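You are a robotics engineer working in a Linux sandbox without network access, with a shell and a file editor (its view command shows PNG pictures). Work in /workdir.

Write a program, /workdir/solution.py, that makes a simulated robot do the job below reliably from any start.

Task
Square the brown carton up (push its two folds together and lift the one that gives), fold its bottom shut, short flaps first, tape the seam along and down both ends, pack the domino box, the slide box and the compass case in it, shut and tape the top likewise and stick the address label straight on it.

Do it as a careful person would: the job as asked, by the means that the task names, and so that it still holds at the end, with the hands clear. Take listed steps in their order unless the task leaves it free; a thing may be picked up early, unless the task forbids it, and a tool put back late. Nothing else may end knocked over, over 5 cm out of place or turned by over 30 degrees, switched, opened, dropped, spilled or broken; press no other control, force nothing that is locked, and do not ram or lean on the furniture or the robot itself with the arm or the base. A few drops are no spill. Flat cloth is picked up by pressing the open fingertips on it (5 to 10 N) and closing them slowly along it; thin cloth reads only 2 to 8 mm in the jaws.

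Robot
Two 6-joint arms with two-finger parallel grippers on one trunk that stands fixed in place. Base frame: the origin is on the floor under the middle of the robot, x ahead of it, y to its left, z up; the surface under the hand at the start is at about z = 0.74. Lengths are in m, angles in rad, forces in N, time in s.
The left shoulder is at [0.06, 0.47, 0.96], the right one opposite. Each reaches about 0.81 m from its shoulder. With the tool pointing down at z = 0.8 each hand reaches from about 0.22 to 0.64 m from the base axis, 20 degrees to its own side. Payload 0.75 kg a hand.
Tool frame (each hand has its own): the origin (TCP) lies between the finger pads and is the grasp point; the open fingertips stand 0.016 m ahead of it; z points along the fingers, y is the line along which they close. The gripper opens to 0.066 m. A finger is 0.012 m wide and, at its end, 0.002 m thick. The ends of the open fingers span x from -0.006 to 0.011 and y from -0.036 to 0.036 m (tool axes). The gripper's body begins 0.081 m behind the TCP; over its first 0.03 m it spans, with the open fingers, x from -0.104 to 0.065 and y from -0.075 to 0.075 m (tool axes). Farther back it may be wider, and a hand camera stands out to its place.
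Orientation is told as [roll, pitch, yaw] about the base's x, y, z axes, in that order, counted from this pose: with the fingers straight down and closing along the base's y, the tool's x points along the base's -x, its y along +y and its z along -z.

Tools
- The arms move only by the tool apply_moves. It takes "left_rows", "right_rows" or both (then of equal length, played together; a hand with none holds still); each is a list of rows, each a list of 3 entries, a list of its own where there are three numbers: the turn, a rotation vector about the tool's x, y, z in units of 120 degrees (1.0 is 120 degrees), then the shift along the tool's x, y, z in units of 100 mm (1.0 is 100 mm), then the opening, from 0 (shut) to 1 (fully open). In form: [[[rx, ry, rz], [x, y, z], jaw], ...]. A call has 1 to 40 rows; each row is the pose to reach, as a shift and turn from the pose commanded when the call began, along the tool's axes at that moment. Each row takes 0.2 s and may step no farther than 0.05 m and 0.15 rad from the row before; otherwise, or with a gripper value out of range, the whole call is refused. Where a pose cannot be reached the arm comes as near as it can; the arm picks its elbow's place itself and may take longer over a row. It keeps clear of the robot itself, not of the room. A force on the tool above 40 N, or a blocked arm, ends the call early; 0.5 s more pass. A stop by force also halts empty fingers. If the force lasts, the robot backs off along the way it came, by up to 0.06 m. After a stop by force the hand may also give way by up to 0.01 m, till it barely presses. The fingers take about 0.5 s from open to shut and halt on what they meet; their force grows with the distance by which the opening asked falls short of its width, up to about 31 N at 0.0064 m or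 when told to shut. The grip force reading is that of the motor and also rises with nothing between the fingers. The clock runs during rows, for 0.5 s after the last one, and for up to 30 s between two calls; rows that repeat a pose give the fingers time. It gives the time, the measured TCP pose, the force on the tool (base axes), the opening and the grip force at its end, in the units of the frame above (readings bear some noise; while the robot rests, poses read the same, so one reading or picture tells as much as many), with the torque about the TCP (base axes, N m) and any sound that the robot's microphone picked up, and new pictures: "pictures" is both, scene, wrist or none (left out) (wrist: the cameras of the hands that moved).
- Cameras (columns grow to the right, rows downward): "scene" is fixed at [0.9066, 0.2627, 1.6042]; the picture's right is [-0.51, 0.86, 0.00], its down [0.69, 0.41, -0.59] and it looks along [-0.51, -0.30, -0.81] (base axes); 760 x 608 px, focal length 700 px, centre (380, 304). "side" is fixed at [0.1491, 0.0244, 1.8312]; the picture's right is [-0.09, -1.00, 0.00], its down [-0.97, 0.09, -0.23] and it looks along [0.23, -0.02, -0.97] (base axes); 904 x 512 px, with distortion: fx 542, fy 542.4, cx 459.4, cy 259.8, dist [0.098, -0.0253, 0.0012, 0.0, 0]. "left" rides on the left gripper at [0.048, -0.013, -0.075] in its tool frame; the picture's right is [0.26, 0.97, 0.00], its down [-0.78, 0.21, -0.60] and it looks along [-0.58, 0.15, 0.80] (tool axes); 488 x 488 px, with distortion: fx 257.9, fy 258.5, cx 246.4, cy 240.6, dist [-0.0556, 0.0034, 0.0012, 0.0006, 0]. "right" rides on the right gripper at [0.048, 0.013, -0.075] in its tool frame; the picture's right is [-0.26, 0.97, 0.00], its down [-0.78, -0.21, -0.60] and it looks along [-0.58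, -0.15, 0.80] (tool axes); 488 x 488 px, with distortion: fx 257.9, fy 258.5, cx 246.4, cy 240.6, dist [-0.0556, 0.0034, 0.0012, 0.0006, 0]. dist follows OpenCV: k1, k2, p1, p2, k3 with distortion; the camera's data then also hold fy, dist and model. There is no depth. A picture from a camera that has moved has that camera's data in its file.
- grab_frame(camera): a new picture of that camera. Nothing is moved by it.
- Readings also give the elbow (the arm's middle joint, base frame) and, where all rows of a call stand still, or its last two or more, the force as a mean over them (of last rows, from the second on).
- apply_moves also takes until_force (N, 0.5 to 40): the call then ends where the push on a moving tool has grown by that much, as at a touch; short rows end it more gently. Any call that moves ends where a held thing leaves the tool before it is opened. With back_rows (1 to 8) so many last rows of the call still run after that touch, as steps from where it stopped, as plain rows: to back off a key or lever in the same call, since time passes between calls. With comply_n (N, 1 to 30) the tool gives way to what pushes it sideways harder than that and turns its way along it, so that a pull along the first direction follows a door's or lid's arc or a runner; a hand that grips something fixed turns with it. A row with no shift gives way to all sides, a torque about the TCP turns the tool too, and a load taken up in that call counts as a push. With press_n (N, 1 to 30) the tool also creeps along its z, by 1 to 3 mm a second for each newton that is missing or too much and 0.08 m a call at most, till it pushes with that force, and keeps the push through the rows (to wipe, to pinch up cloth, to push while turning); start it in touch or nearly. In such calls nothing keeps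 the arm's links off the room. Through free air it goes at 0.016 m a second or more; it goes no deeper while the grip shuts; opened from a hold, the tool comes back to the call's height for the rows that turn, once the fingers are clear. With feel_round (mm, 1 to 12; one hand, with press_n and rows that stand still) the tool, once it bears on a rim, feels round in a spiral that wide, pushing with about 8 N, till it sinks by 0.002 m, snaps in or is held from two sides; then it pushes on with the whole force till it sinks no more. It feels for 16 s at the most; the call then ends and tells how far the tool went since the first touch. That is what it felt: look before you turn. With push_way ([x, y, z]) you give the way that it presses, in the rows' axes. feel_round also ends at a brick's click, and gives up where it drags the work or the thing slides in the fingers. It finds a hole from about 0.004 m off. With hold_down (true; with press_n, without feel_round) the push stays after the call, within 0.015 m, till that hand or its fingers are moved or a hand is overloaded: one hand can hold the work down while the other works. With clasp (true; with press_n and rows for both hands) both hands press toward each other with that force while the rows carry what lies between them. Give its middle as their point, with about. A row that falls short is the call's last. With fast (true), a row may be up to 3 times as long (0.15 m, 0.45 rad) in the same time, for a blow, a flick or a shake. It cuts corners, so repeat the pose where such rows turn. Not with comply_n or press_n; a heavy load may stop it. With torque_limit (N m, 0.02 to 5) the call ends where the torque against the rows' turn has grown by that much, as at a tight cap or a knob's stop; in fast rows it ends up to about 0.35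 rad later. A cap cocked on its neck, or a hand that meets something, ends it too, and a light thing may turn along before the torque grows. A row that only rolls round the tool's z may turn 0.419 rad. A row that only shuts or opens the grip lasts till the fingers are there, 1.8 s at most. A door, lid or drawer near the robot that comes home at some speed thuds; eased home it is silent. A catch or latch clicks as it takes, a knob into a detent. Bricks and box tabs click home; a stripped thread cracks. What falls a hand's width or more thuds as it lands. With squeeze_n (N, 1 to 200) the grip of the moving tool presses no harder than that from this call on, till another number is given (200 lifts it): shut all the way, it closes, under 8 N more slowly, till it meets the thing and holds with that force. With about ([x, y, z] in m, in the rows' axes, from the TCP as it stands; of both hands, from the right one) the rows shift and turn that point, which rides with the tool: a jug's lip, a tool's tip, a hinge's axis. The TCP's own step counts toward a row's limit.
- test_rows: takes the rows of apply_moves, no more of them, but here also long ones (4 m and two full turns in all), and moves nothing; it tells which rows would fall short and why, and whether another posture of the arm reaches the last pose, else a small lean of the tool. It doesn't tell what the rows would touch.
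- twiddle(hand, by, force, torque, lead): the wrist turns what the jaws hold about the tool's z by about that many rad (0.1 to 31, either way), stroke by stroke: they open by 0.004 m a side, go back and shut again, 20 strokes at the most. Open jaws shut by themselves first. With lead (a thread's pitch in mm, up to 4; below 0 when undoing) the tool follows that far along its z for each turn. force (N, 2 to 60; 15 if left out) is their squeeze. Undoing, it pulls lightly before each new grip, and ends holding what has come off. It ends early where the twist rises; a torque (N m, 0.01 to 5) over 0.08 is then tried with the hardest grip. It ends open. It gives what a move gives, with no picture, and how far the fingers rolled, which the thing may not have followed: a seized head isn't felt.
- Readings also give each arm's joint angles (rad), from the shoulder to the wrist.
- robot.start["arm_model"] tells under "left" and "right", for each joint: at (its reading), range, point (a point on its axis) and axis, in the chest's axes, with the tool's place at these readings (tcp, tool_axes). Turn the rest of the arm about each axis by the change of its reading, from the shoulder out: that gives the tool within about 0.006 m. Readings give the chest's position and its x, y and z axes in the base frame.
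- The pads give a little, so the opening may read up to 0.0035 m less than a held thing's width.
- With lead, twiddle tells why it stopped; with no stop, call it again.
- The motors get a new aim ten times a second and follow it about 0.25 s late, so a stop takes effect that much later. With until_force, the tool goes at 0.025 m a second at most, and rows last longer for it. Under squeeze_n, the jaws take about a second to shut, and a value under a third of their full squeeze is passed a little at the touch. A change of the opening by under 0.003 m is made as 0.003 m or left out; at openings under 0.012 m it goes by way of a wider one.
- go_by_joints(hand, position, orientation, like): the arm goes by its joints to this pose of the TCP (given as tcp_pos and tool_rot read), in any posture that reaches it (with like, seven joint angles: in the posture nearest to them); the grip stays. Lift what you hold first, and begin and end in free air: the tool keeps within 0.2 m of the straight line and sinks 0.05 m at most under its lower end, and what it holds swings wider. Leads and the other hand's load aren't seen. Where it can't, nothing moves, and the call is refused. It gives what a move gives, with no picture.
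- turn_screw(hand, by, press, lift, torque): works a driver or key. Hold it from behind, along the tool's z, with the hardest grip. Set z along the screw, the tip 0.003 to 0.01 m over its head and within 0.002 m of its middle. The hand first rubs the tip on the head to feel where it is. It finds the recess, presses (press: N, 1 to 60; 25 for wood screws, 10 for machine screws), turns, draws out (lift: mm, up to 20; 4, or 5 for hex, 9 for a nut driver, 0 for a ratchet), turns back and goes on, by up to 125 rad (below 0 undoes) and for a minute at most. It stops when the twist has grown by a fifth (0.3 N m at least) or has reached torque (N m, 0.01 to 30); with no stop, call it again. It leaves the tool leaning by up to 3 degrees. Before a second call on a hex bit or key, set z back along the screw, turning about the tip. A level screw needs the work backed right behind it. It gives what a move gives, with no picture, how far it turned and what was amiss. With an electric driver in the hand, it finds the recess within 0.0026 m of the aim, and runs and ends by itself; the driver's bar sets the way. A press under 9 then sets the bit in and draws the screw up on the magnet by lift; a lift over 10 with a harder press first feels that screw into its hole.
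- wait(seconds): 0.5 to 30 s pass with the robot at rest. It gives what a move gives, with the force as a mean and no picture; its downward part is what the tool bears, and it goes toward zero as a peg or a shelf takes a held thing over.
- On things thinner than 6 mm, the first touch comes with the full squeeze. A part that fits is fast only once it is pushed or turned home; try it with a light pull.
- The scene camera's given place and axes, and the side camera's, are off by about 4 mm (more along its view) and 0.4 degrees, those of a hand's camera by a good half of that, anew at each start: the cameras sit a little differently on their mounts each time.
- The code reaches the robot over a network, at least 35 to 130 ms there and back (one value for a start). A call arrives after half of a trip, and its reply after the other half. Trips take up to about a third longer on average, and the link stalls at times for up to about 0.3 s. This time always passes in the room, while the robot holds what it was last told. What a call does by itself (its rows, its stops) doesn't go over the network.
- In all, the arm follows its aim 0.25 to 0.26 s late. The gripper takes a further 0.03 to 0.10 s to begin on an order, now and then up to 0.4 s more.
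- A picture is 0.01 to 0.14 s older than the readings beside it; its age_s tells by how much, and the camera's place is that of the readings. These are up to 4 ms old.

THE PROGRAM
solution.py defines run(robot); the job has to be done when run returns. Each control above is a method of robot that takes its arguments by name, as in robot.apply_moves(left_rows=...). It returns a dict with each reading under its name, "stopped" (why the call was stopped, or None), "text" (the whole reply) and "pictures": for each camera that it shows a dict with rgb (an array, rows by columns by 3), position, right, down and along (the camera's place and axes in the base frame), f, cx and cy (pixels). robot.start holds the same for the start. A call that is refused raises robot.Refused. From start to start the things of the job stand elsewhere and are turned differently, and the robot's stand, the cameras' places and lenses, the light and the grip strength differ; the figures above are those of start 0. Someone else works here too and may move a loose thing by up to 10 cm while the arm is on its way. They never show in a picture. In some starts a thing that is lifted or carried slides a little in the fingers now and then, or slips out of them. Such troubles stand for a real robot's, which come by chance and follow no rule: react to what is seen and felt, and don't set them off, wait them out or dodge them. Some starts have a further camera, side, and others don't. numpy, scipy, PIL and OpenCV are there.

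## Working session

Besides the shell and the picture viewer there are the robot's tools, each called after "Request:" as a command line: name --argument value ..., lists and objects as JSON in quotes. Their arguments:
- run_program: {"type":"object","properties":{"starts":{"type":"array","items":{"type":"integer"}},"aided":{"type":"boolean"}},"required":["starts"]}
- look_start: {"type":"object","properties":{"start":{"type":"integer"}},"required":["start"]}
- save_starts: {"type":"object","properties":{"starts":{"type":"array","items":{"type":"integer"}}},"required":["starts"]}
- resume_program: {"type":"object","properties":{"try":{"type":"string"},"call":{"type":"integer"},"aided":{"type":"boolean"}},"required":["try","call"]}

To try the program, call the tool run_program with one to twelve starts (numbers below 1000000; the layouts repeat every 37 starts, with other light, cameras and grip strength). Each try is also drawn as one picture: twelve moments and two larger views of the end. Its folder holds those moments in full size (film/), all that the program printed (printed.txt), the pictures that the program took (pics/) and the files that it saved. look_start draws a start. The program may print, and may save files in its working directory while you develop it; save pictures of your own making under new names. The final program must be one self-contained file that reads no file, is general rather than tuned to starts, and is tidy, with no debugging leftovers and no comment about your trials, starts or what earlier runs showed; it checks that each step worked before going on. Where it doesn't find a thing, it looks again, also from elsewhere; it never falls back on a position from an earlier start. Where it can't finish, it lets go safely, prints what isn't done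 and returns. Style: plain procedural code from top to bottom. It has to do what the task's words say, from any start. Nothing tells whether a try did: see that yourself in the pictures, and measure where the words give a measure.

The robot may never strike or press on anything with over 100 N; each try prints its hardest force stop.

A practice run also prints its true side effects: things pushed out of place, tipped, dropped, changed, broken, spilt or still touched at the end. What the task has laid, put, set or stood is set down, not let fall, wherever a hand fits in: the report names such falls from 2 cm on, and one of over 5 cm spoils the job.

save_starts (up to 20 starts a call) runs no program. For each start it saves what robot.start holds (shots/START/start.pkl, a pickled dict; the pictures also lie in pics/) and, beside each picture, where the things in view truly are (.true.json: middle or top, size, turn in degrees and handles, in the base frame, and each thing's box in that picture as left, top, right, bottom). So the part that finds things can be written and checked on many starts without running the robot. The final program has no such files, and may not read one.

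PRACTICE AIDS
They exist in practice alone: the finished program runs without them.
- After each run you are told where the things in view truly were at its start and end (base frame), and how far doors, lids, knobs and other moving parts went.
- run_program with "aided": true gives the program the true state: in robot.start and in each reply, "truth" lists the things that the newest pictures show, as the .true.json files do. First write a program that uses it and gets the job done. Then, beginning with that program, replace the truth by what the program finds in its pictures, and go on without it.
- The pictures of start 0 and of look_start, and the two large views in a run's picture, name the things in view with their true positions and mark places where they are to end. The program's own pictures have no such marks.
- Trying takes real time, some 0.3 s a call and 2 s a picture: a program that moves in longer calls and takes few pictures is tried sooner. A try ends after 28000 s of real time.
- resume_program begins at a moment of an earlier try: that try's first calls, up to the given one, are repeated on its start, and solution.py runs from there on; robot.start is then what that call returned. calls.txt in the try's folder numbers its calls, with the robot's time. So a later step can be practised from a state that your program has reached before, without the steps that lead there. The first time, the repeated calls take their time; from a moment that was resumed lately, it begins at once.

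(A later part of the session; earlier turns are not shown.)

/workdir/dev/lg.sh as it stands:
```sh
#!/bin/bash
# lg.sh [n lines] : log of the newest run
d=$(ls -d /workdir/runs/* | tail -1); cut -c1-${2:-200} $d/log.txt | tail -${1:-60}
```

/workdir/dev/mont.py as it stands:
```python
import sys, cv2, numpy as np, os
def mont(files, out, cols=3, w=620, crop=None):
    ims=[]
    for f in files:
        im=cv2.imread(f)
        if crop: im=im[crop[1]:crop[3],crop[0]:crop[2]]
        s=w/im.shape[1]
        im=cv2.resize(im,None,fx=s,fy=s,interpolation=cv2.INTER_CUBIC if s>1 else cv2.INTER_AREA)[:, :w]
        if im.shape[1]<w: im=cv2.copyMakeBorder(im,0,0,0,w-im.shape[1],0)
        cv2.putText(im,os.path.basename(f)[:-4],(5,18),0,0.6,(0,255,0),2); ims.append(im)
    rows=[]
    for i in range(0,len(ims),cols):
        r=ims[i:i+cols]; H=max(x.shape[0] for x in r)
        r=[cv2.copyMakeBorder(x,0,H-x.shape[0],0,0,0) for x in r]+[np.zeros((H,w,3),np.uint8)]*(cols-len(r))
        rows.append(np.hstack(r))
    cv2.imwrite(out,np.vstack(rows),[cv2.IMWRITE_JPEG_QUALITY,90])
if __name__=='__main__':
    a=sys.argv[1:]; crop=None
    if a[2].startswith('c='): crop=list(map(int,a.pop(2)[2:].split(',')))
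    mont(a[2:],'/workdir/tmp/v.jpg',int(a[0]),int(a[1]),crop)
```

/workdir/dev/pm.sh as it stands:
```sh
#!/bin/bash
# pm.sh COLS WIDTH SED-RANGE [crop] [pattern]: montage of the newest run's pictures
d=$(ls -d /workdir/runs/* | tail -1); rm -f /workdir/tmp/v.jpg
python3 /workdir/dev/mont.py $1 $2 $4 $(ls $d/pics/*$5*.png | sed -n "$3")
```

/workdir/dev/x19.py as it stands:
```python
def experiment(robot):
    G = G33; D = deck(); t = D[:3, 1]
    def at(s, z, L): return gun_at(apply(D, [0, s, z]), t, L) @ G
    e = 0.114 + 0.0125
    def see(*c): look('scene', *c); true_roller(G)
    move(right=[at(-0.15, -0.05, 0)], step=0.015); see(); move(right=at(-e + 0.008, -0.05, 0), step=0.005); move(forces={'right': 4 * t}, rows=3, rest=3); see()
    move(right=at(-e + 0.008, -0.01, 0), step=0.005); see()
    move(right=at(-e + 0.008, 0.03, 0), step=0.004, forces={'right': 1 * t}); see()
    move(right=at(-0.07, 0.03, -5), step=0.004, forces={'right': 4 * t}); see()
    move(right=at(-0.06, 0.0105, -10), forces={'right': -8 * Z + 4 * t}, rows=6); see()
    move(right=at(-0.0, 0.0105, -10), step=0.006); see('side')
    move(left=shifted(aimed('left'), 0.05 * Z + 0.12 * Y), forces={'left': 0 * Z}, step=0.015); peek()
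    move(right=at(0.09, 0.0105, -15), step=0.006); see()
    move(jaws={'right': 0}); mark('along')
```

Request:
resume_program --try "036_start9" --call 251 --aided true

```text
start 9: the program ran to its end; ended at 635 s after 21 calls; force stops 0; side effects: lot gun is still touched; picture: runs/038_start9/film.png
truly, at the start (base frame, m): brown carton middle [0.45, 0.067, 0.742], turned -90.0 degrees; domino box middle [0.402, 0.382, 0.758], turned 126.0 degrees; brown carton inside top [0.408, 0.067, 0.818], turned -90.0 degrees; slide box middle [0.284, 0.271, 0.758], turned -89.0 degrees; compass case middle [0.492, -0.448, 0.755], turned -164.0 degrees; address label middle [0.526, 0.308, 0.815], turned -90.0 degrees; brown carton back bottom flap middle [0.364, -0.082, 0.751], turned to 0.0 degrees (shut 90.0, open 0.0); label feeder middle [0.561, 0.307, 0.777], turned -90.0 degrees; brown carton back wall middle [0.45, -0.082, 0.751], turned to 178.0 degrees (shut 90.0, open 0.0); brown carton front bottom flap middle [0.364, 0.067, 0.742], turned to 0.0 degrees (shut 90.0, open 0.0); brown carton back top flap middle [0.536, -0.082, 0.751], turned to 0.0 degrees (shut 90.0, open 0.0); brown carton left bottom flap middle [0.368, 0.103, 0.748], turned to 0.0 degrees (shut 90.0, open 0.0); blue tape gun middle [0.454, -0.304, 0.769], turned 10.0 degrees; brown carton left wall middle [0.45, 0.103, 0.748], turned to 2.0 degrees (shut 90.0, open 0.0); brown carton front top flap middle [0.536, 0.067, 0.742], turned to 0.0 degrees (shut 90.0, open 0.0); brown carton left top flap middle [0.532, 0.103, 0.748], turned to 0.0 degrees (shut 90.0, open 0.0)
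truly, at the end (base frame, m): brown carton middle [0.269, 0.03, 0.864], turned -93.0 degrees; domino box middle [0.402, 0.382, 0.758], turned 126.0 degrees; brown carton inside top [0.346, 0.026, 0.906], turned -93.0 degrees; slide box middle [0.284, 0.271, 0.758], turned -89.0 degrees; compass case middle [0.492, -0.448, 0.755], turned -164.0 degrees; address label middle [0.526, 0.308, 0.815], turned -90.0 degrees; blue tape gun middle [0.347, 0.026, 1.042], turned 86.0 degrees; brown carton left bottom flap middle [0.35, 0.099, 0.908], turned to 90.0 degrees (shut 90.0, open 0.0); brown carton left wall middle [0.352, 0.138, 0.864], turned to 89.9 degrees (shut 90.0, open 0.0); brown carton back bottom flap middle [0.385, 0.024, 0.912], turned to 90.3 degrees (shut 90.0, open 0.0); brown carton front bottom flap middle [0.308, 0.028, 0.912], turned to 90.3 degrees (shut 90.0, open 0.0); brown carton left top flap middle [0.352, 0.138, 0.782], turned to -0.0 degrees (shut 90.0, open 0.0); brown carton right bottom flap middle [0.343, -0.048, 0.908], turned to 90.0 degrees (shut 90.0, open 0.0); brown carton back wall middle [0.423, 0.022, 0.864], turned to 90.1 degrees (shut 90.0, open 0.0); brown carton right wall middle [0.341, -0.086, 0.864], turned to 89.9 degrees (shut 90.0, open 0.0); brown carton front top flap middle [0.27, 0.03, 0.778], turned to 1.3 degrees (shut 90.0, open 0.0)
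truly, parts that move: brown carton back bottom flap turns from 90 (shut) to 0 (open) degrees: 0 at the start, 0 to 90.3 on the way, 90.3 at the end; brown carton back wall turns from 90 (shut) to 0 (open) degrees: 178 at the start, 90.1 to 178 on the way, 90.1 at the end; brown carton front bottom flap turns from 90 (shut) to 0 (open) degrees: 0 at the start, 0 to 90.3 on the way, 90.3 at the end; brown carton back top flap turns from 90 (shut) to 0 (open) degrees: 0 at the start, 0 to 0 on the way, 0 at the end; brown carton left bottom flap turns from 90 (shut) to 0 (open) degrees: 0 at the start, 0 to 90 on the way, 90 at the end; brown carton left wall turns from 90 (shut) to 0 (open) degrees: 2 at the start, 2 to 89.9 on the way, 89.9 at the end; brown carton front top flap turns from 90 (shut) to 0 (open) degrees: 0 at the start, 0 to 1.5 on the way, 1.3 at the end; brown carton left top flap turns from 90 (shut) to 0 (open) degrees: 0 at the start, 0 to 0 on the way, -0 at the end
```

```bash
cd /workdir/dev; ./lg.sh 42 170; ./pm.sh 3 440 '3,8p' c=350,170,630,360 scene
```

```text
#252 t=613 | l [0.354 0.085 0.932] e[ 0 -1 2] r[-0.5 0.3 0.5] F[ 2 -2 21] w65.5 | r [ 0.35 -0.176 1.066] e[-1 0 -3] r[0.1 0.5 0.1] F[-1 -3 -5] w21.7
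     roller kin [  -2. -150.  -53.] true [   5. -147.  -51.] twist 0.0 pitch 2.7 lean -0 push [-1.4 -1.2  7.8]
#254 t=615 | r [ 0.354 -0.148 1.067] e[ 2 -3 -2] r[-1.5 0.5 0.1] F[-1 -6 -5] w21.7
#255 t=617 | r [ 0.352 -0.144 1.067] e[ 0 0 -2] r[ 1.7 0.4 -1.3] F[-1 -6 -5] w22.0
     roller kin [  -1. -112.  -51.] true [   6. -126.  -54.] twist 4.7 pitch 2.5 lean 3 push [-1.7  2.2  5.3]
#257 t=619 | r [ 0.353 -0.143 1.105] e[ 1 1 -4] r[ 2.2 0.2 -1.8] F[ 1 -3 -8] w22.2 heard: rip, rip
     roller kin [   1. -109.  -12.] true [   9. -125.  -15.] twist 5.0 pitch 3.0 lean 3 push [-2.3  1.5  4.5]
#259 t=622 | r [ 0.351 -0.142 1.148] e[-1 2 -2] r[ 1.7 0.5 -0.8] F[ 0 1 -6] w21.7
     roller kin [  -3. -110.   30.] true [   8. -115.   28.] twist 2.1 pitch 3.6 lean 0 push [-0.9 -1.1  6. ]
#261 t=624 | r [ 0.347 -0.107 1.144] e[-6 7 -2] r[ 5.8 0.8 -2.4] F[-2 -4 -6] w21.7
     roller kin [ -8. -43.  35.] true [  3. -49.  30.] twist 2.6 pitch 3.8 lean -8 push [-1.  -1.3  4.4]
#263 t=626 | r [ 0.347 -0.115 1.121] e[-6 6 0] r[ 3.8 0.8 -1.1] F[1 3 5] w21.7 heard: snap, rip
     roller kin [ -8. -41.  16.] true [  4. -43.  13.] twist 1.5 pitch 3.9 lean -12 push [ 0.4  0.5 -3.9]
#265 t=629 | r [ 0.351 -0.056 1.117] e[-4 6 -4] r[ 4. 1.1 -1.5] F[-1 -5 1] w21.7 heard: rip, rip
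     roller kin [-7. 19. 12.] true [-3. 24. 13.] twist -0.6 pitch 1.6 lean -15 push [-1.7 -1.1 -1. ]
#268 t=631 | l [0.356 0.206 0.979] e[1 0 0] r[ 0.3 -0.2 0.1] F[ 4 -2 -1] w65.9 heard: rip
     C [0.269, 0.03, 0.864] yaw -93.0 tilt 90 corner 90 90 bottom 90,90,90,90 top 2,?,?,-0
#270 t=635 | r [0.352 0.018 1.109] e[-7 7 -5] r[ 2.8 1. -0.9] F[-2 -6 2] w21.7 heard: rip, rip, rip
     roller kin [-10. 106.  10.] true [ -7. 114.  12.] twist -1.7 pitch 1.3 lean -19 push [-0.1  0.9 -5.4]
#272 t=635 | r [0.352 0.019 1.109] e[-7 7 -5] r[ 2.8 1. -0.9] F[-1 -6 1] w21.7
== MARK along 272
```

View /workdir/tmp/v.jpg

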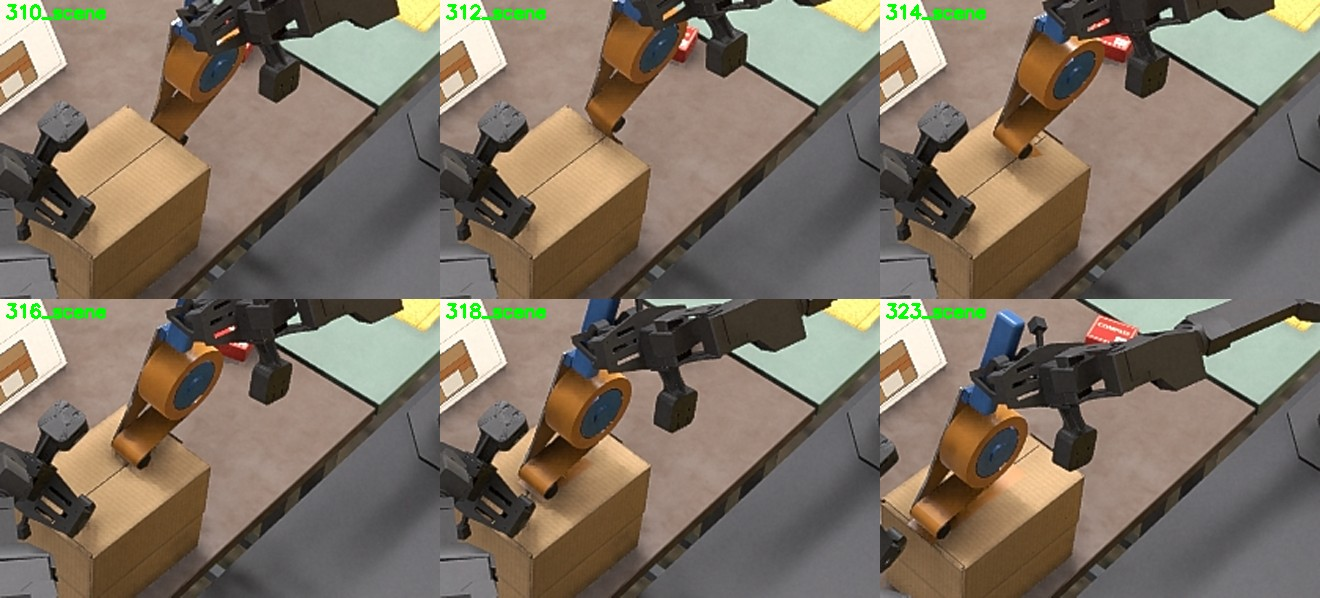

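```bash
cd /workdir/dev; ls -la; wc -l p*.py h1.py x17.py x18.py x19.py; cat go.sh lg.sh pm.sh build.py
```

```text
total 668
drwxr-xr-x 2 agent agent   4096 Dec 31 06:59 .
drwxr-xr-x 8 agent agent   4096 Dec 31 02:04 ..
-rw-r--r-- 1 agent agent   1256 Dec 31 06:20 build.py
-rw-r--r-- 1 agent agent   3147 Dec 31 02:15 calib.py
-rw-r--r-- 1 agent agent   2749 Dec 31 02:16 calib2.py
-rw-r--r-- 1 agent agent 421525 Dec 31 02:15 calres.pkl
-rw-r--r-- 1 agent agent   3615 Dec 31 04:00 dev_rt.py
-rw-r--r-- 1 agent agent    432 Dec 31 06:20 dry.py
-rw-r--r-- 1 agent agent    893 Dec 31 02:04 e1.py
-rw-r--r-- 1 agent agent    895 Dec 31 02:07 e2.py
-rw-r--r-- 1 agent agent   1322 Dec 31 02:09 e3.py
-rw-r--r-- 1 agent agent    578 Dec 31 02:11 e4.py
-rw-r--r-- 1 agent agent   1331 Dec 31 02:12 e5.py
-rwxr-xr-x 1 agent agent     76 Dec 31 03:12 go.sh
-rw-r--r-- 1 agent agent   7521 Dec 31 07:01 h1.py
-rwxr-xr-x 1 agent agent    138 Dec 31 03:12 lg.sh
-rw-r--r-- 1 agent agent   6192 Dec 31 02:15 lib0.py
-rw-r--r-- 1 agent agent    990 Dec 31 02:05 mont.py
-rw-r--r-- 1 agent agent   2309 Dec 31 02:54 off.py
-rw-r--r-- 1 agent agent  11930 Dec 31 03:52 p1_base.py
-rw-r--r-- 1 agent agent  18533 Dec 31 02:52 p2_see.py
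-rw-r--r-- 1 agent agent   6256 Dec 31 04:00 p3_plan.py
-rw-r--r-- 1 agent agent   2293 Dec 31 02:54 p4_start.py
-rw-r--r-- 1 agent agent   6330 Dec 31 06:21 p5_carton.py
-rwxr-xr-x 1 agent agent    234 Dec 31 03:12 pm.sh
-rw-r--r-- 1 agent agent   1294 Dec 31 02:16 servo.py
-rw-r--r-- 1 agent agent   2152 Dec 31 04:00 sim.py
-rw-r--r-- 1 agent agent    643 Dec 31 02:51 t1.py
-rw-r--r-- 1 agent agent    355 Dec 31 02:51 t2.py
-rw-r--r-- 1 agent agent   1270 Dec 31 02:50 t3.py
-rw-r--r-- 1 agent agent   1500 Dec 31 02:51 t4.py
-rw-r--r-- 1 agent agent    228 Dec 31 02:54 t5.py
-rw-r--r-- 1 agent agent    846 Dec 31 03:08 t6.py
-rw-r--r-- 1 agent agent   1230 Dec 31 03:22 t7.py
-rw-r--r-- 1 agent agent   1491 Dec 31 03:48 t8.py
-rw-r--r-- 1 agent agent   2174 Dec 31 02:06 vis.py
-rw-r--r-- 1 agent agent    280 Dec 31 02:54 x1.py
-rw-r--r-- 1 agent agent   2119 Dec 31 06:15 x10.py
-rw-r--r-- 1 agent agent    624 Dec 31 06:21 x11.py
-rw-r--r-- 1 agent agent   1512 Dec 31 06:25 x12.py
-rw-r--r-- 1 agent agent    902 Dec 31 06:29 x13.py
-rw-r--r-- 1 agent agent    996 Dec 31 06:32 x14.py
-rw-r--r-- 1 agent agent   1972 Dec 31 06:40 x15.py
-rw-r--r-- 1 agent agent   1533 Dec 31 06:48 x16.py
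-rw-r--r-- 1 agent agent   2265 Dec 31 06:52 x17.py
-rw-r--r-- 1 agent agent   1839 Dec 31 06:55 x18.py
-rw-r--r-- 1 agent agent    940 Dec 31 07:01 x19.py
-rw-r--r-- 1 agent agent   1604 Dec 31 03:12 x2.py
-rw-r--r-- 1 agent agent    558 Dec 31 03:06 x3.py
-rw-r--r-- 1 agent agent    651 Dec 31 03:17 x4.py
-rw-r--r-- 1 agent agent   1718 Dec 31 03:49 x5.py
-rw-r--r-- 1 agent agent   1681 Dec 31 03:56 x6.py
-rw-r--r-- 1 agent agent    195 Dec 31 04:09 x7.py
-rw-r--r-- 1 agent agent    995 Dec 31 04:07 x8.py
-rw-r--r-- 1 agent agent    686 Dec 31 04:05 x9.py
  318 p1_base.py
  376 p2_see.py
  144 p3_plan.py
   53 p4_start.py
  123 p5_carton.py
  127 h1.py
   28 x17.py
   22 x18.py
   14 x19.py
 1205 total
#!/bin/bash
cd /workdir/dev; python3 dry.py "$@"; python3 build.py $1 $2 $3
#!/bin/bash
# lg.sh [n lines] : log of the newest run
d=$(ls -d /workdir/runs/* | tail -1); cut -c1-${2:-200} $d/log.txt | tail -${1:-60}
#!/bin/bash
# pm.sh COLS WIDTH SED-RANGE [crop] [pattern]: montage of the newest run's pictures
d=$(ls -d /workdir/runs/* | tail -1); rm -f /workdir/tmp/v.jpg
python3 /workdir/dev/mont.py $1 $2 $4 $(ls $d/pics/*$5*.png | sed -n "$3")
"""build.py EXP [RUN MARK]: solution.py from the parts, an experiment and a saved state"""
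import sys, glob, base64, pickle, zlib
d='/workdir/dev/'
src=''.join(open(f).read() for f in sorted(glob.glob(d+'p[0-9]*.py')))+open(d+'dev_rt.py').read()+'\n\n'+open(d+'h1.py').read()+open(d+sys.argv[1]).read()
blob=None
if len(sys.argv)>2:
    run=glob.glob('/workdir/runs/%s_*'%sys.argv[2])[0] if '_' not in sys.argv[2] else '/workdir/runs/'+sys.argv[2]
    raw=open(run+'/mark_%s.pkl'%sys.argv[3],'rb').read(); blob=base64.b64encode(zlib.compress(raw)).decode()
    print('resume',run.split('/')[-1],'call',pickle.loads(raw)['n'])
src+='''

RESUME = %r
def run(robot):
    import zlib
    try:
        if RESUME:
            S.update(pickle.loads(zlib.decompress(base64.b64decode(RESUME)))); LINK.update(robot=robot, last=robot.start)
            for h in HANDS: S['force'].setdefault(h, np.zeros(3))
            if 'left_tcp_pos' not in robot.start: LINK['last'] = S['last']
        else: begin(robot)
        experiment(robot)
    except Exception:
        log(traceback.format_exc()); print(traceback.format_exc()[-600:])
    pickle.dump(LINK.get('raw'), open('raw.pkl', 'wb'))
''' % blob
compile(src,'s','exec'); open('/workdir/solution.py','w').write(src)
```

```bash
cd /workdir/dev; cat p1_base.py p3_plan.py p4_start.py dev_rt.py
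```

```text
"""Set up, pack, tape and label the brown carton."""
import cv2
import numpy as np
from scipy.ndimage import map_coordinates
from scipy.sparse.csgraph import dijkstra
from scipy.spatial.distance import cdist
from scipy.spatial.transform import Rotation

TABLE = 0.74
X, Y, Z = np.eye(3)
DOWN = np.diag([-1.0, 1.0, -1.0])
HANDS = ('left', 'right')
SIGN = {'left': -1.0, 'right': 1.0}

# What the program knows: commands, calibration and where things are.
S = {'cmd': {}, 'aim': {}, 'way': {}, 'force': {}, 'jaw': {}, 'cal': {}, 'gain': {}, 'mount': {}, 'things': {}, 'load': {},
     'point': {}, 'weight': {}}
LINK = {}


class Failed(Exception):
    """A step that can't be finished."""


# ---------------------------------------------------------------- geometry

def unit(v):
    v = np.asarray(v, float)
    return v / np.linalg.norm(v)


def turn(vector):
    return cv2.Rodrigues(np.asarray(vector, float))[0]


def rot(axis, degrees):
    return turn(unit(axis) * np.radians(degrees))


def pose(p=(0, 0, 0), R=np.eye(3)):
    T = np.eye(4)
    T[:3, :3] = R
    T[:3, 3] = p
    return T


def small(x):
    """Pose from a shift and a rotation vector."""
    return pose(x[:3], turn(x[3:6]))


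def planar(x, y, yaw, z=TABLE):
    return pose([x, y, z], turn([0, 0, yaw]))


def yaw_of(T):
    return np.arctan2(T[1, 0], T[0, 0])


def wrap(angle):
    return (angle + np.pi) % (2 * np.pi) - np.pi


def inv(T):
    return pose(-T[:3, :3].T @ T[:3, 3], T[:3, :3].T)


def apply(T, points):
    return np.asarray(points, float) @ T[:3, :3].T + T[:3, 3]


def shifted(T, d):
    return pose(T[:3, 3] + d, T[:3, :3])


def frame(z, y):
    """Axes with the given z, and y as near as can be to the given one."""
    z = unit(z)
    y = unit(np.asarray(y, float) - z * np.dot(y, z))
    return np.column_stack([np.cross(y, z), y, z])


def tip(p, R):
    """Tool pose that puts the middle between the fingertips at p."""
    return pose(np.asarray(p, float) - R @ [0.002, 0, 0.016], R)


def lattice(xs, ys, z, count=24):
    return np.stack(np.meshgrid(np.linspace(*xs, count), np.linspace(*ys, count), [z]), -1).reshape(-1, 3)


def rotvec(R):
    return Rotation.from_matrix(R).as_rotvec()


def between(A, B, t):
    R = A[:3, :3] @ turn(t * rotvec(A[:3, :3].T @ B[:3, :3]))
    return pose(A[:3, 3] + t * (B[:3, 3] - A[:3, 3]), R)


def gap(A, B):
    cos = (np.trace(A[:3, :3].T @ B[:3, :3]) - 1) / 2
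    return np.linalg.norm(A[:3, 3] - B[:3, 3]), np.arccos(np.clip(cos, -1, 1))


# -------------------------------------------------------------- kinematics

LIMITS = np.array([[-3.054, 3.054], [-1.815, 1.222], [0.035, 3.107],
                   [-3.054, 3.054], [-1.833, 2.199], [-3.054, 3.054]])
LINKS = np.array([[0, 0, 0], [0, 0, 0], [0.0595, 0, 0.3], [0, 0, 0.2], [0, 0, 0.1], [0, 0, 0.1997]])
STIFFNESS = np.array([70, 270, 240, 80, 120, 6.0])
FRICTION = np.array([0.0016, 0.0130, 0.0068, 0.002, 0.002, 0.002])
# An arm's calibration: joint offsets (6), base pose (6), camera mount (6).
ARM_PRIOR = np.r_[np.radians([1, 1, 1, 3, 3, 3]), [0.007] * 3, np.radians([0.8, 0.8, 0.01]),
                  [0.002] * 3, np.radians([0.25] * 3)]
NOMINAL = np.zeros(18)


def shoulder(hand, cal):
    return shifted(small(cal[6:12]), [0.06, -0.47 * SIGN[hand], 0.96])


def chain(hand, q, cal=None):
    """Frames of the six links; the last is the tool's."""
    cal = S['cal'][hand] if cal is None else cal
    T, frames = shoulder(hand, cal), []
    for j, angle in enumerate(q + cal[:6]):
        T = T @ pose(LINKS[j], turn(angle * (Y if j in (1, 2, 4) else SIGN[hand] * Z)))
        frames.append(T)
    return frames


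def fk(hand, q, cal=None):
    return chain(hand, q, cal)[-1]


def postures(hand, T, cal=None):
    """Joint readings for a tool pose: none, or one for each way the wrist can bend."""
    cal = S['cal'][hand] if cal is None else cal
    s, T = SIGN[hand], inv(shoulder(hand, cal)) @ T
    w = T[:3, 3] - LINKS[5, 2] * T[:3, 2]
    upper, lower, crank = np.hypot(0.3, 0.0595), 0.3, np.arctan2(0.0595, 0.3)
    cos = (w @ w - upper ** 2 - lower ** 2) / (2 * upper * lower)
    if abs(cos) > 1:
        return []
    waist, bend = np.arctan2(w[1], w[0]), np.arccos(cos)
    lift = np.arctan2(np.hypot(w[0], w[1]), w[2]) - np.arctan2(lower * np.sin(bend), upper + lower * cos) - crank
    M = (turn(waist * Z) @ turn((lift + bend + crank) * Y)).T @ T[:3, :3]
    pitch = np.arccos(np.clip(M[2, 2], -1, 1))
    return [wrap(np.array([s * waist, lift, bend + crank, s * np.arctan2(k * M[1, 2], k * M[0, 2]), k * pitch,
                           s * np.arctan2(k * M[2, 1], -k * M[2, 0])]) - cal[:6]) for k in (1, -1)]


def margin(q):
    """How far the joints are from their ends and from a stretched elbow."""
    return min(np.min(q - LIMITS[:, 0]), np.min(LIMITS[:, 1] - q), q[2] - 0.36)


def nearest(hand, T, like, cal=None):
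    found = [q for q in postures(hand, T, cal) if margin(q) > 0.02]
    return min(found, key=lambda q: np.abs(q - like).sum()) if found else None


def sag(hand, q):
    """How far gravity pulls the joints from their command."""
    F = chain(hand, q, NOMINAL)
    masses = [(1, 0.8, apply(F[1], [0.04, 0, 0.2])), (2, 0.32, apply(F[2], [0, 0, 0.1])),
              (2, 0.41, apply(F[3], [0, 0, 0.05])), (2, 0.7, apply(F[4], [0, 0, 0.1]))]
    out = np.zeros(6)
    for j in (1, 2):
        out[j] = 0.0026 * sum(F[j][:3, 1] @ np.cross(c - F[j][:3, 3], -9.81 * m * Z) for k, m, c in masses if k >= j)
    return out


def lead(hand, q, force):
    """How far the command has to lie ahead of the joints to bear the load and to push with this force."""
    F = chain(hand, q)
    middle, weight = S['weight'].get(hand, (np.zeros(3), 0))
    points = apply(F[5], [S['point'].get(hand, [0, 0, 0.016]), middle])
    axes = [T[:3, 1] if j in (1, 2, 4) else SIGN[hand] * T[:3, 2] for j, T in enumerate(F)]
    return np.array([axis @ np.cross(points - T[:3, 3], [force, weight * Z]).sum(0) for axis, T in zip(axes, F)]) / STIFFNESS


def read_pose(hand, reply):
    return pose(reply[hand + '_tcp_pos'], Rotation.from_euler('xyz', reply[hand + '_tool_rot']).as_matrix() @ DOWN)


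def joints(hand):
    """The joint readings, refined by the finer reading of the tool's place."""
    q = np.delete(LINK['last'][hand + '_joint angles'], 2)
    fine = min(postures(hand, read_pose(hand, LINK['last']), NOMINAL) or [q], key=lambda p: np.abs(p - q).sum())
    return fine if np.abs(fine - q).max() < 0.01 else q


def tool(hand):
    """Where the tool truly is."""
    return fk(hand, joints(hand))


def aimed(hand):
    """Where the tool was last sent."""
    return fk(hand, S['aim'][hand])


def width(hand):
    return LINK['last'][hand + '_width']


# ------------------------------------------------------------------ motion

def call(name, **args):
    reply = getattr(LINK['robot'], name)(**args)
    if name != 'grab_frame':
        LINK['last'] = reply
    after_call(name, reply)  # DEV
    return reply


def resync(hand, q=None):
    """Give the arm a command that is known exactly: this posture, or to stay where it is."""
    q = joints(hand) if q is None else q
    T = fk(hand, q - sag(hand, q), NOMINAL)
    call('go_by_joints', hand=hand, position=T[:3, 3].tolist(), like=np.insert(q, 2, 0).tolist(),
         orientation=Rotation.from_matrix(T[:3, :3] @ DOWN).as_euler('xyz').tolist())
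    S['cmd'][hand], S['aim'][hand], S['way'][hand], S['force'][hand] = T, q, np.zeros(6), np.zeros(3)


def follow(hand, poses, start=None):
    """Joint path through the poses, or None if the arm can't follow them."""
    q, path = S['aim'][hand] if start is None else start, []
    for T in poses:
        new = nearest(hand, T, q)
        if new is None or np.abs(new - q).max() > 0.9:
            return None
        q = new
        path.append(q)
    return path


def subdivide(ways, step, angle, rows=1):
    """Cut the hands' way points into common small steps."""
    out = {hand: [] for hand in ways}
    for k in range(max(len(way) for way in ways.values()) - 1):
        legs = {hand: (way[min(k, len(way) - 1)], way[min(k + 1, len(way) - 1)]) for hand, way in ways.items()}
        sizes = [gap(*leg) for leg in legs.values()]
        n = int(max(rows, *(np.ceil(max(d / step, a / angle) - 1e-6) for d, a in sizes)))
        for hand, leg in legs.items():
            out[hand] += [between(*leg, (i + 1) / n) for i in range(n)]
    return out


def play(paths, jaws=None, rest=0, forces=None, **options):
    """Run joint paths, one row for each point, making up for sag and friction and adding the forces to push with."""
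    jaws, forces = jaws or {}, forces or {}
    poses, openings = {}, {}
    for hand, path in paths.items():
        poses[hand], q, way = [], S['aim'][hand], S['way'][hand]
        before = S['force'][hand]
        S['force'][hand] = np.asarray(forces.get(hand, before), float)
        ahead = q + lead(hand, q, before)
        for k, q in enumerate(path):
            behind, ahead = ahead, q + lead(hand, q, before + (S['force'][hand] - before) * (k + 1) / len(path))
            way = np.clip(way + (ahead - behind) / 0.002, -1, 1)
            poses[hand].append(fk(hand, ahead - sag(hand, q) + way * FRICTION, NOMINAL))
        poses[hand] += poses[hand][-1:] * rest
        S['aim'][hand], S['way'][hand] = q, way
        openings[hand] = np.resize(jaws.get(hand, S['jaw'][hand]), len(path)).tolist()
        openings[hand] += openings[hand][-1:] * rest
        S['jaw'][hand] = openings[hand][-1]
    for i in range(0, len(next(iter(poses.values()))), 40):
        args = dict(options)
        for hand in paths:
            steps = [inv(S['cmd'][hand]) @ T for T in poses[hand][i:i + 40]]
            args[hand + '_rows'] = [[(rotvec(D[:3, :3]) / np.radians(120)).tolist(), (10 * D[:3, 3]).tolist(), jaw]
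                                    for D, jaw in zip(steps, openings[hand][i:i + 40])]
            S['cmd'][hand] = poses[hand][i:i + 40][-1]
        reply = call('apply_moves', **args)
        if reply['stopped'] or 'out of reach' in reply['text']:
            for hand in paths:
                resync(hand)
            return False
    return True


def move(left=None, right=None, jaws=None, step=0.03, angle=0.11, rest=0, forces=None, rows=1, **options):
    """Move the hands in straight lines through one pose or a list of poses each."""
    goals = {'left': left, 'right': right}
    ways = {}
    for hand in HANDS:
        if goals[hand] is not None or hand in (jaws or {}) or hand in (forces or {}):
            goal = aimed(hand) if goals[hand] is None else goals[hand]
            ways[hand] = [aimed(hand)] + (goal if isinstance(goal, list) else [goal])
    paths = {hand: follow(hand, poses) for hand, poses in subdivide(ways, step, angle, rows).items()}
    for hand, path in paths.items():
        if path is None:
            raise Failed('the %s arm does not reach' % hand)
    return play(paths, jaws, rest, forces, **options)


def swing(goals, jaws=None, speed=1.0):
    """Move by joints, through one posture or a list of postures for each hand."""
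    ways = {hand: [S['aim'][hand]] + (goal if isinstance(goal, list) else [goal]) for hand, goal in goals.items()}
    paths = {hand: [] for hand in goals}
    for k in range(max(len(way) for way in ways.values()) - 1):
        legs = {hand: (way[min(k, len(way) - 1)], way[min(k + 1, len(way) - 1)]) for hand, way in ways.items()}
        n = 1
        for hand, (a, b) in legs.items():
            poses = [fk(hand, a + t * (b - a)) for t in np.linspace(0, 1, 9)]
            d, r = 8 * np.max([gap(A, B) for A, B in zip(poses, poses[1:])], 0)
            n = max(n, int(np.ceil(max(d / 0.033, r / 0.115, np.abs(b - a).max() / 0.2) / speed)))
        for hand, (a, b) in legs.items():
            paths[hand] += [a + (i + 1) / n * (b - a) for i in range(n)]
    return play(paths, jaws)


def grip(rest=3, **jaws):
    return move(jaws=jaws, rest=rest)



# ---------------------------------------------------------------- planning

FURNITURE = [(pose([0.7, 0, TABLE - 0.1]), np.array([0.6, 1.2, 0.1])),
             (pose([0, 0, 0.73]), np.array([0.175, 0.7, 0.1]))]


def obstacles(skip=()):
    """Poses and half sizes of the blocks that the arms keep off."""
    blocks = [] if 'table' in skip else list(FURNITURE)
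    for name, (poses, halves) in S['things'].items():
        if name not in skip:
            blocks += zip(poses, halves)
    return np.array([T for T, _ in blocks]), np.array([half for _, half in blocks])


def distances(centres, radii, blocks):
    poses, halves = blocks
    d = np.abs(np.einsum('nbi,bij->nbj', centres[:, None] - poses[:, :3, 3], poses[:, :3, :3])) - halves
    return np.linalg.norm(np.maximum(d, 0), axis=2) + np.minimum(d.max(2), 0) - radii[:, None]


def loaded_balls(hand, q, jaw=None):
    centres, radii = arm_balls(hand, q, 0.066 * (S['jaw'][hand] if jaw is None else jaw))
    if hand in S['load']:
        load = S['load'][hand]
        return np.vstack([centres, apply(fk(hand, q), load[:, :3])]), np.r_[radii, load[:, 3]]
    return centres, radii


def clearance(hand, q, blocks, jaw=None, other=None, first=0):
    """Least distance of an arm, from its ball number `first` on, to the blocks and the other arm's balls."""
    centres, radii = loaded_balls(hand, q, jaw)
    least = distances(centres[first:], radii[first:], blocks).min()
    if other is not None:
        least = min(least, np.min(cdist(centres, other[0]) - radii[:, None] - other[1]) - 0.005)
    return least


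def other_arm(hand):
    other = HANDS[hand == 'left']
    return loaded_balls(other, S['aim'][other])


def travel(hand, goal, jaw=None, room=0.02, skip=()):
    """Bring an arm to a posture on a way that is clear of everything known."""
    start, blocks, other = S['aim'][hand], obstacles(skip), other_arm(hand)
    wide = max(S['jaw'][hand], jaw or 0)
    nodes = [start, goal]
    ends = [clearance(hand, q, blocks, wide, other) for q in nodes]
    for q in (start, goal):
        T = fk(hand, q)
        for way in (Z, -T[:3, 2], unit(Z - X), unit(Z - SIGN[hand] * Y)):
            nodes += [nearest(hand, shifted(T, d * way), q) for d in (0.04, 0.09, 0.16)]
    rng = np.random.default_rng(0)
    for t in rng.random(40):
        nodes.append(np.r_[rng.uniform([-0.2, -0.7, 0.7], [1.1, 0.3, 1.9]), (start + t * (goal - start))[3:]])
    nodes = np.array(nodes[:2] + [q for q in nodes[2:] if q is not None and clearance(hand, q, blocks, wide, other) > room])

    def free(a, b):
        count = int(np.max(np.abs(b - a) * [40, 40, 35, 15, 18, 10])) + 2
        for t in np.linspace(0, 1, count + 1)[1:-1]:
            q = a + t * (b - a)
            need = min(room, *(end - 0.002 + 0.05 * np.abs(q - node).max() for end, node in zip(ends, nodes)))
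            if clearance(hand, q, blocks, wide, other) < need:
                return False
        return True

    cost, checked = cdist(*[nodes * [2, 2, 2, 1, 1, 0.5]] * 2) + 0.1, set()
    while True:
        lengths, before = dijkstra(cost, indices=0, return_predecessors=True)
        if np.isinf(lengths[1]):
            raise Failed('no clear way for the %s arm' % hand)
        way = [1]
        while way[0] != 0:
            way.insert(0, before[way[0]])
        for leg in zip(way, way[1:]):
            if leg not in checked and not free(*nodes[list(leg)]):
                cost[leg] = 0
                break
            checked.add(leg)
        else:
            break
    if not swing({hand: list(nodes[way[1:]])}, None if jaw is None else {hand: jaw}):
        raise Failed('the %s arm was stopped on its way' % hand)
    if np.abs(joints(hand) - goal).max() > 0.3:
        log('POSTURE', joints(hand), goal)  # DEV
        resync(hand, goal)


def reach(hand, T, jaw=None, **options):
    """Travel to a tool pose, in the posture nearest to the present one."""
    q = nearest(hand, T, S['aim'][hand])
    if q is None:
        raise Failed('the %s arm does not reach' % hand)
    travel(hand, q, jaw, **options)


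def park(*hands):
    for hand in hands or HANDS:
        travel(hand, np.array([0.15, -0.35, 1.65, 0, 1.6, 0.15]), None if hand in S['load'] else 1)


def camera_on(hand, eye, target, up):
    """Tool pose that lets the hand's camera look from eye at target, seen above the fingers."""
    camera = pose(eye, frame(np.asarray(target) - eye, -np.asarray(up, float)) @ rot(X, -14))
    return camera @ inv(S['mount'][hand])


def settle(within=0.0015, tries=3, **goals):
    """Correct the commands until the hands truly are at these poses."""
    for _ in range(tries):
        errors = {hand: T[:3, 3] - tool(hand)[:3, 3] for hand, T in goals.items()}
        fixes = {hand: shifted(aimed(hand), np.clip(e, -0.01, 0.01)) for hand, e in errors.items() if np.abs(e).max() > within}
        if not fixes:
            break
        move(**fixes)


def rate(hand, poses, blocks, jaw, other=None, first=0):
    """The best joint path through the poses, with a mark for its room to the joints' ends and to the blocks."""
    best = (-np.inf, None)
    for start in postures(hand, poses[0]):
        path = follow(hand, poses, start)
        if path is not None:
            joint_room = min(0.4, *(min(margin(q), abs(q[4]) - 0.1) for q in path))
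            room = min(0.4, *(20 * clearance(hand, q, blocks, jaw, other, first) for q in path))
            effort = 0.02 * np.abs(path[0] - S['aim'][hand]).max() + 0.15 * (start[4] < 0)
            best = max(best, (min(joint_room, room) + 0.1 * (joint_room + room) - effort, path), key=lambda b: b[0])
    return best


def watch(target, hands=HANDS, distance=0.36):
    """Bring the hands' cameras to where they see the target from their own sides."""
    for hand in hands:
        blocks, other, options = obstacles(), other_arm(hand), []
        for side in (55, 75, 95):
            for height in (35, 50):
                way = rot(Z, SIGN[hand] * side) @ rot(Y, height) @ -X
                for up in (-Z, unit(-Z - X), -X):
                    T = camera_on(hand, target + distance * way, target, up)
                    options.append(rate(hand, [T], blocks, 1, other))
        travel(hand, max(options, key=lambda o: o[0])[1][0], 1)


# -------------------------------------------------------------- getting ready

def begin(robot):
    LINK.update(robot=robot, last=robot.start)
    for name, picture in robot.start['pictures'].items():
        S['cal'][name] = np.zeros(18 if name in HANDS else 6)
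    for hand in HANDS:
        S['mount'][hand] = view(hand, robot.start['pictures'][hand])['told']
        S['jaw'][hand] = 1.0
        resync(hand)
    S['things']['board'] = ([pose([0.74, 0, 0.84], rot(Y, 30))], [np.array([0.07, 0.4, 0.2])])
    S['things']['unknown'] = ([pose([0.5, 0, TABLE])], [np.array([0.3, 0.7, 0.08])])


def survey_postures(hand, target, count):
    """Postures that show the target to the hand's camera and differ as much as can be."""
    rng, blocks, other, found = np.random.default_rng(1), obstacles(), other_arm(hand), []
    while len(found) < 150:
        eye = target + rng.uniform([-0.2, -0.22, 0.17], [0.12, 0.22, 0.36])
        T = camera_on(hand, eye, target + rng.uniform(-0.05, 0.05, 3) * [1, 1, 0], rng.normal(size=3))
        found += [q for q in postures(hand, T) if margin(q) > 0.2 and q[4] > 0.35 and abs(q[3]) < 1.7
                  and clearance(hand, q, blocks, 1, other) > 0.025]
    found = np.array(found)
    spaced = found / found.std(0)
    chosen = [0]
    while len(chosen) < count:
        chosen.append(cdist(spaced, spaced[chosen]).min(1).argmax())
    return sorted(found[chosen], key=lambda q: q[5] + q[3])


def learn_arms():
    """Find the flat carton and calibrate both arms and all cameras on it."""
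    park()
    fixed = look(*fixed_cameras())
    place = find_flat_carton(fixed)
    views = list(fixed)
    face = apply(planar(*place[:3]), lattice((-0.14, 0.14), (-0.08, 0.08), 0.008))
    for v in fixed:
        balance([v], face, CARD_COLOUR)
    for hand in HANDS:
        own = []
        for q in survey_postures(hand, np.r_[place[:2], TABLE], 11):
            travel(hand, q)
            own += look(hand)
        park(hand)
        balance(own, face, CARD_COLOUR)
        views += own
    places, spread, counts = calibrate([views], [place[:3]], [40, 30, 20, 10, 5, 3, 3])
    log(place, places, counts.T, *[np.r_[np.degrees(S['cal'][h][:6]), S['cal'][h][6:9] * 1000] for h in HANDS], sep='\n')  # DEV
    S['flat'] = places[0]
    return views

# ---- DEV runtime
import pickle, base64, time, traceback
np.set_printoptions(precision=4, suppress=True, linewidth=220)
def log(*a, **k):
    with open('log.txt', 'a') as f: print(*a, file=f, **k)
def after_call(name, r):
    S['n'] = S.get('n', 0) + 1
    if name != 'grab_frame': LINK['truth'] = {}
    if r.get('truth') is not None: LINK.setdefault('truth', {}).update({t['name']: t for t in r['truth']})
    if name == 'grab_frame': return
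    s = '#%d t=%.0f' % (S['n'], r['time_s'])
    for h in HANDS:
        if h in S['aim'] and LINK.get('was' + h) is not S['aim'][h]:
            LINK['was' + h] = S['aim'][h]
            M, C = tool(h), aimed(h)
            LINK.setdefault('raw', []).append((h, joints(h), S['cmd'][h], r[h + '_wrist_force'], r[h + '_ft_torque'], S['aim'][h]))
            s += ' | %s %s e%s r%s F%s w%.1f' % (h[0], np.round(M[:3, 3], 3), np.round((M[:3, 3] - C[:3, 3]) * 1000).astype(int), np.round(np.degrees(rotvec(M[:3, :3] @ C[:3, :3].T)), 1), np.round(r[h + '_wrist_force']).astype(int), r[h + '_width'] * 1000)
    if r['stopped']: s += ' STOP ' + str(r['stopped'])[:110]
    extra = [l for l in r['text'].split('\n') if not l.startswith(('stops so far', 'stopped in', 'left_', 'right_', 'chest', 'time_s', 'left joints', 'right joints'))]
    if not LINK.get('quiet') or r['stopped'] or extra: log(' '.join(s.split()), *extra)
def mark(name):
    log('== MARK', name, S.get('n', 0))
    S['last'] = {k: v for k, v in LINK['last'].items() if k not in ('pictures', 'truth')}
    pickle.dump(S, open('mark_%s.pkl' % name, 'wb'))
def show(*names):
    T = LINK.get('truth', {})
    now = lambda n: '%.0f' % T['brown carton ' + n]['now'] if 'brown carton ' + n in T else '?'
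    for n, t in T.items():
        if any(k in n for k in names) and 'now' not in t and 'centre' in t and n != 'brown carton': log('     T', n, t['centre'], 'yaw', t['yaw'], 'tilt', t['tilt'], t['foot_top_z'])
    if 'carton' in names and T:
        t = T.get('brown carton')
        log('     C', *([t['centre'], 'yaw', t['yaw'], 'tilt', t['tilt']] if t else []), 'corner', now('left wall'), now('right wall'), *[e + ' ' + ','.join(now('%s %s flap' % (w, e)) for w in ('front', 'right', 'back', 'left')) for e in ('bottom', 'top')])
def peek(*names, cam='side'):
    v = look(cam); show('carton', *names); return v[0]
def keep(name, x):
    LINK['kept'] = LINK.get('kept', 0) + 1
    pickle.dump(x, open('keep_%03d_%s.pkl' % (S.get('n', 0), name), 'wb'))
def true_carton():
    """carton frame from the truth: front wall's middle, and flap pivots"""
    T = LINK.get('truth', {}); g = lambda n: T.get('brown carton ' + n)
    out = {}
    for k, n in enumerate(['front', 'right', 'back', 'left']):
        for e, (end, off) in enumerate((('bottom', 4), ('top', 8))):
            t = g('%s %s flap' % (n, end))
            if t: out[off + k] = (np.array(t['centre']), t['now'])
    return out
def report_carton(views, match, spread, counts):
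    T = S['carton']; P = plates(T, S['shape']); tr = true_carton()
    log('  FIT', np.round(T[:3, 3], 3), 'yaw %.1f' % np.degrees(yaw_of(T)), 'shape', np.round(np.degrees(S['shape'])).astype(int), 'match %.2f' % match, 'edges', ' '.join('%d/%d' % tuple(c) for c in counts))
    if tr:
        E = np.array([P[k][:3, 3] - c for k, (c, a) in tr.items()]) * 1000
        log('      err mean', np.round(E.mean(0), 1), 'max dev', np.round(np.abs(E - E.mean(0)).max(0), 1)); show('carton')
    keep('fit', dict(views=[{k: (x.astype(np.float16) if k == 'rgb' else x) for k, x in v.items() if k != 'soft'} for v in views], T=T, shape=S['shape'], truth=LINK.get('truth')))
```

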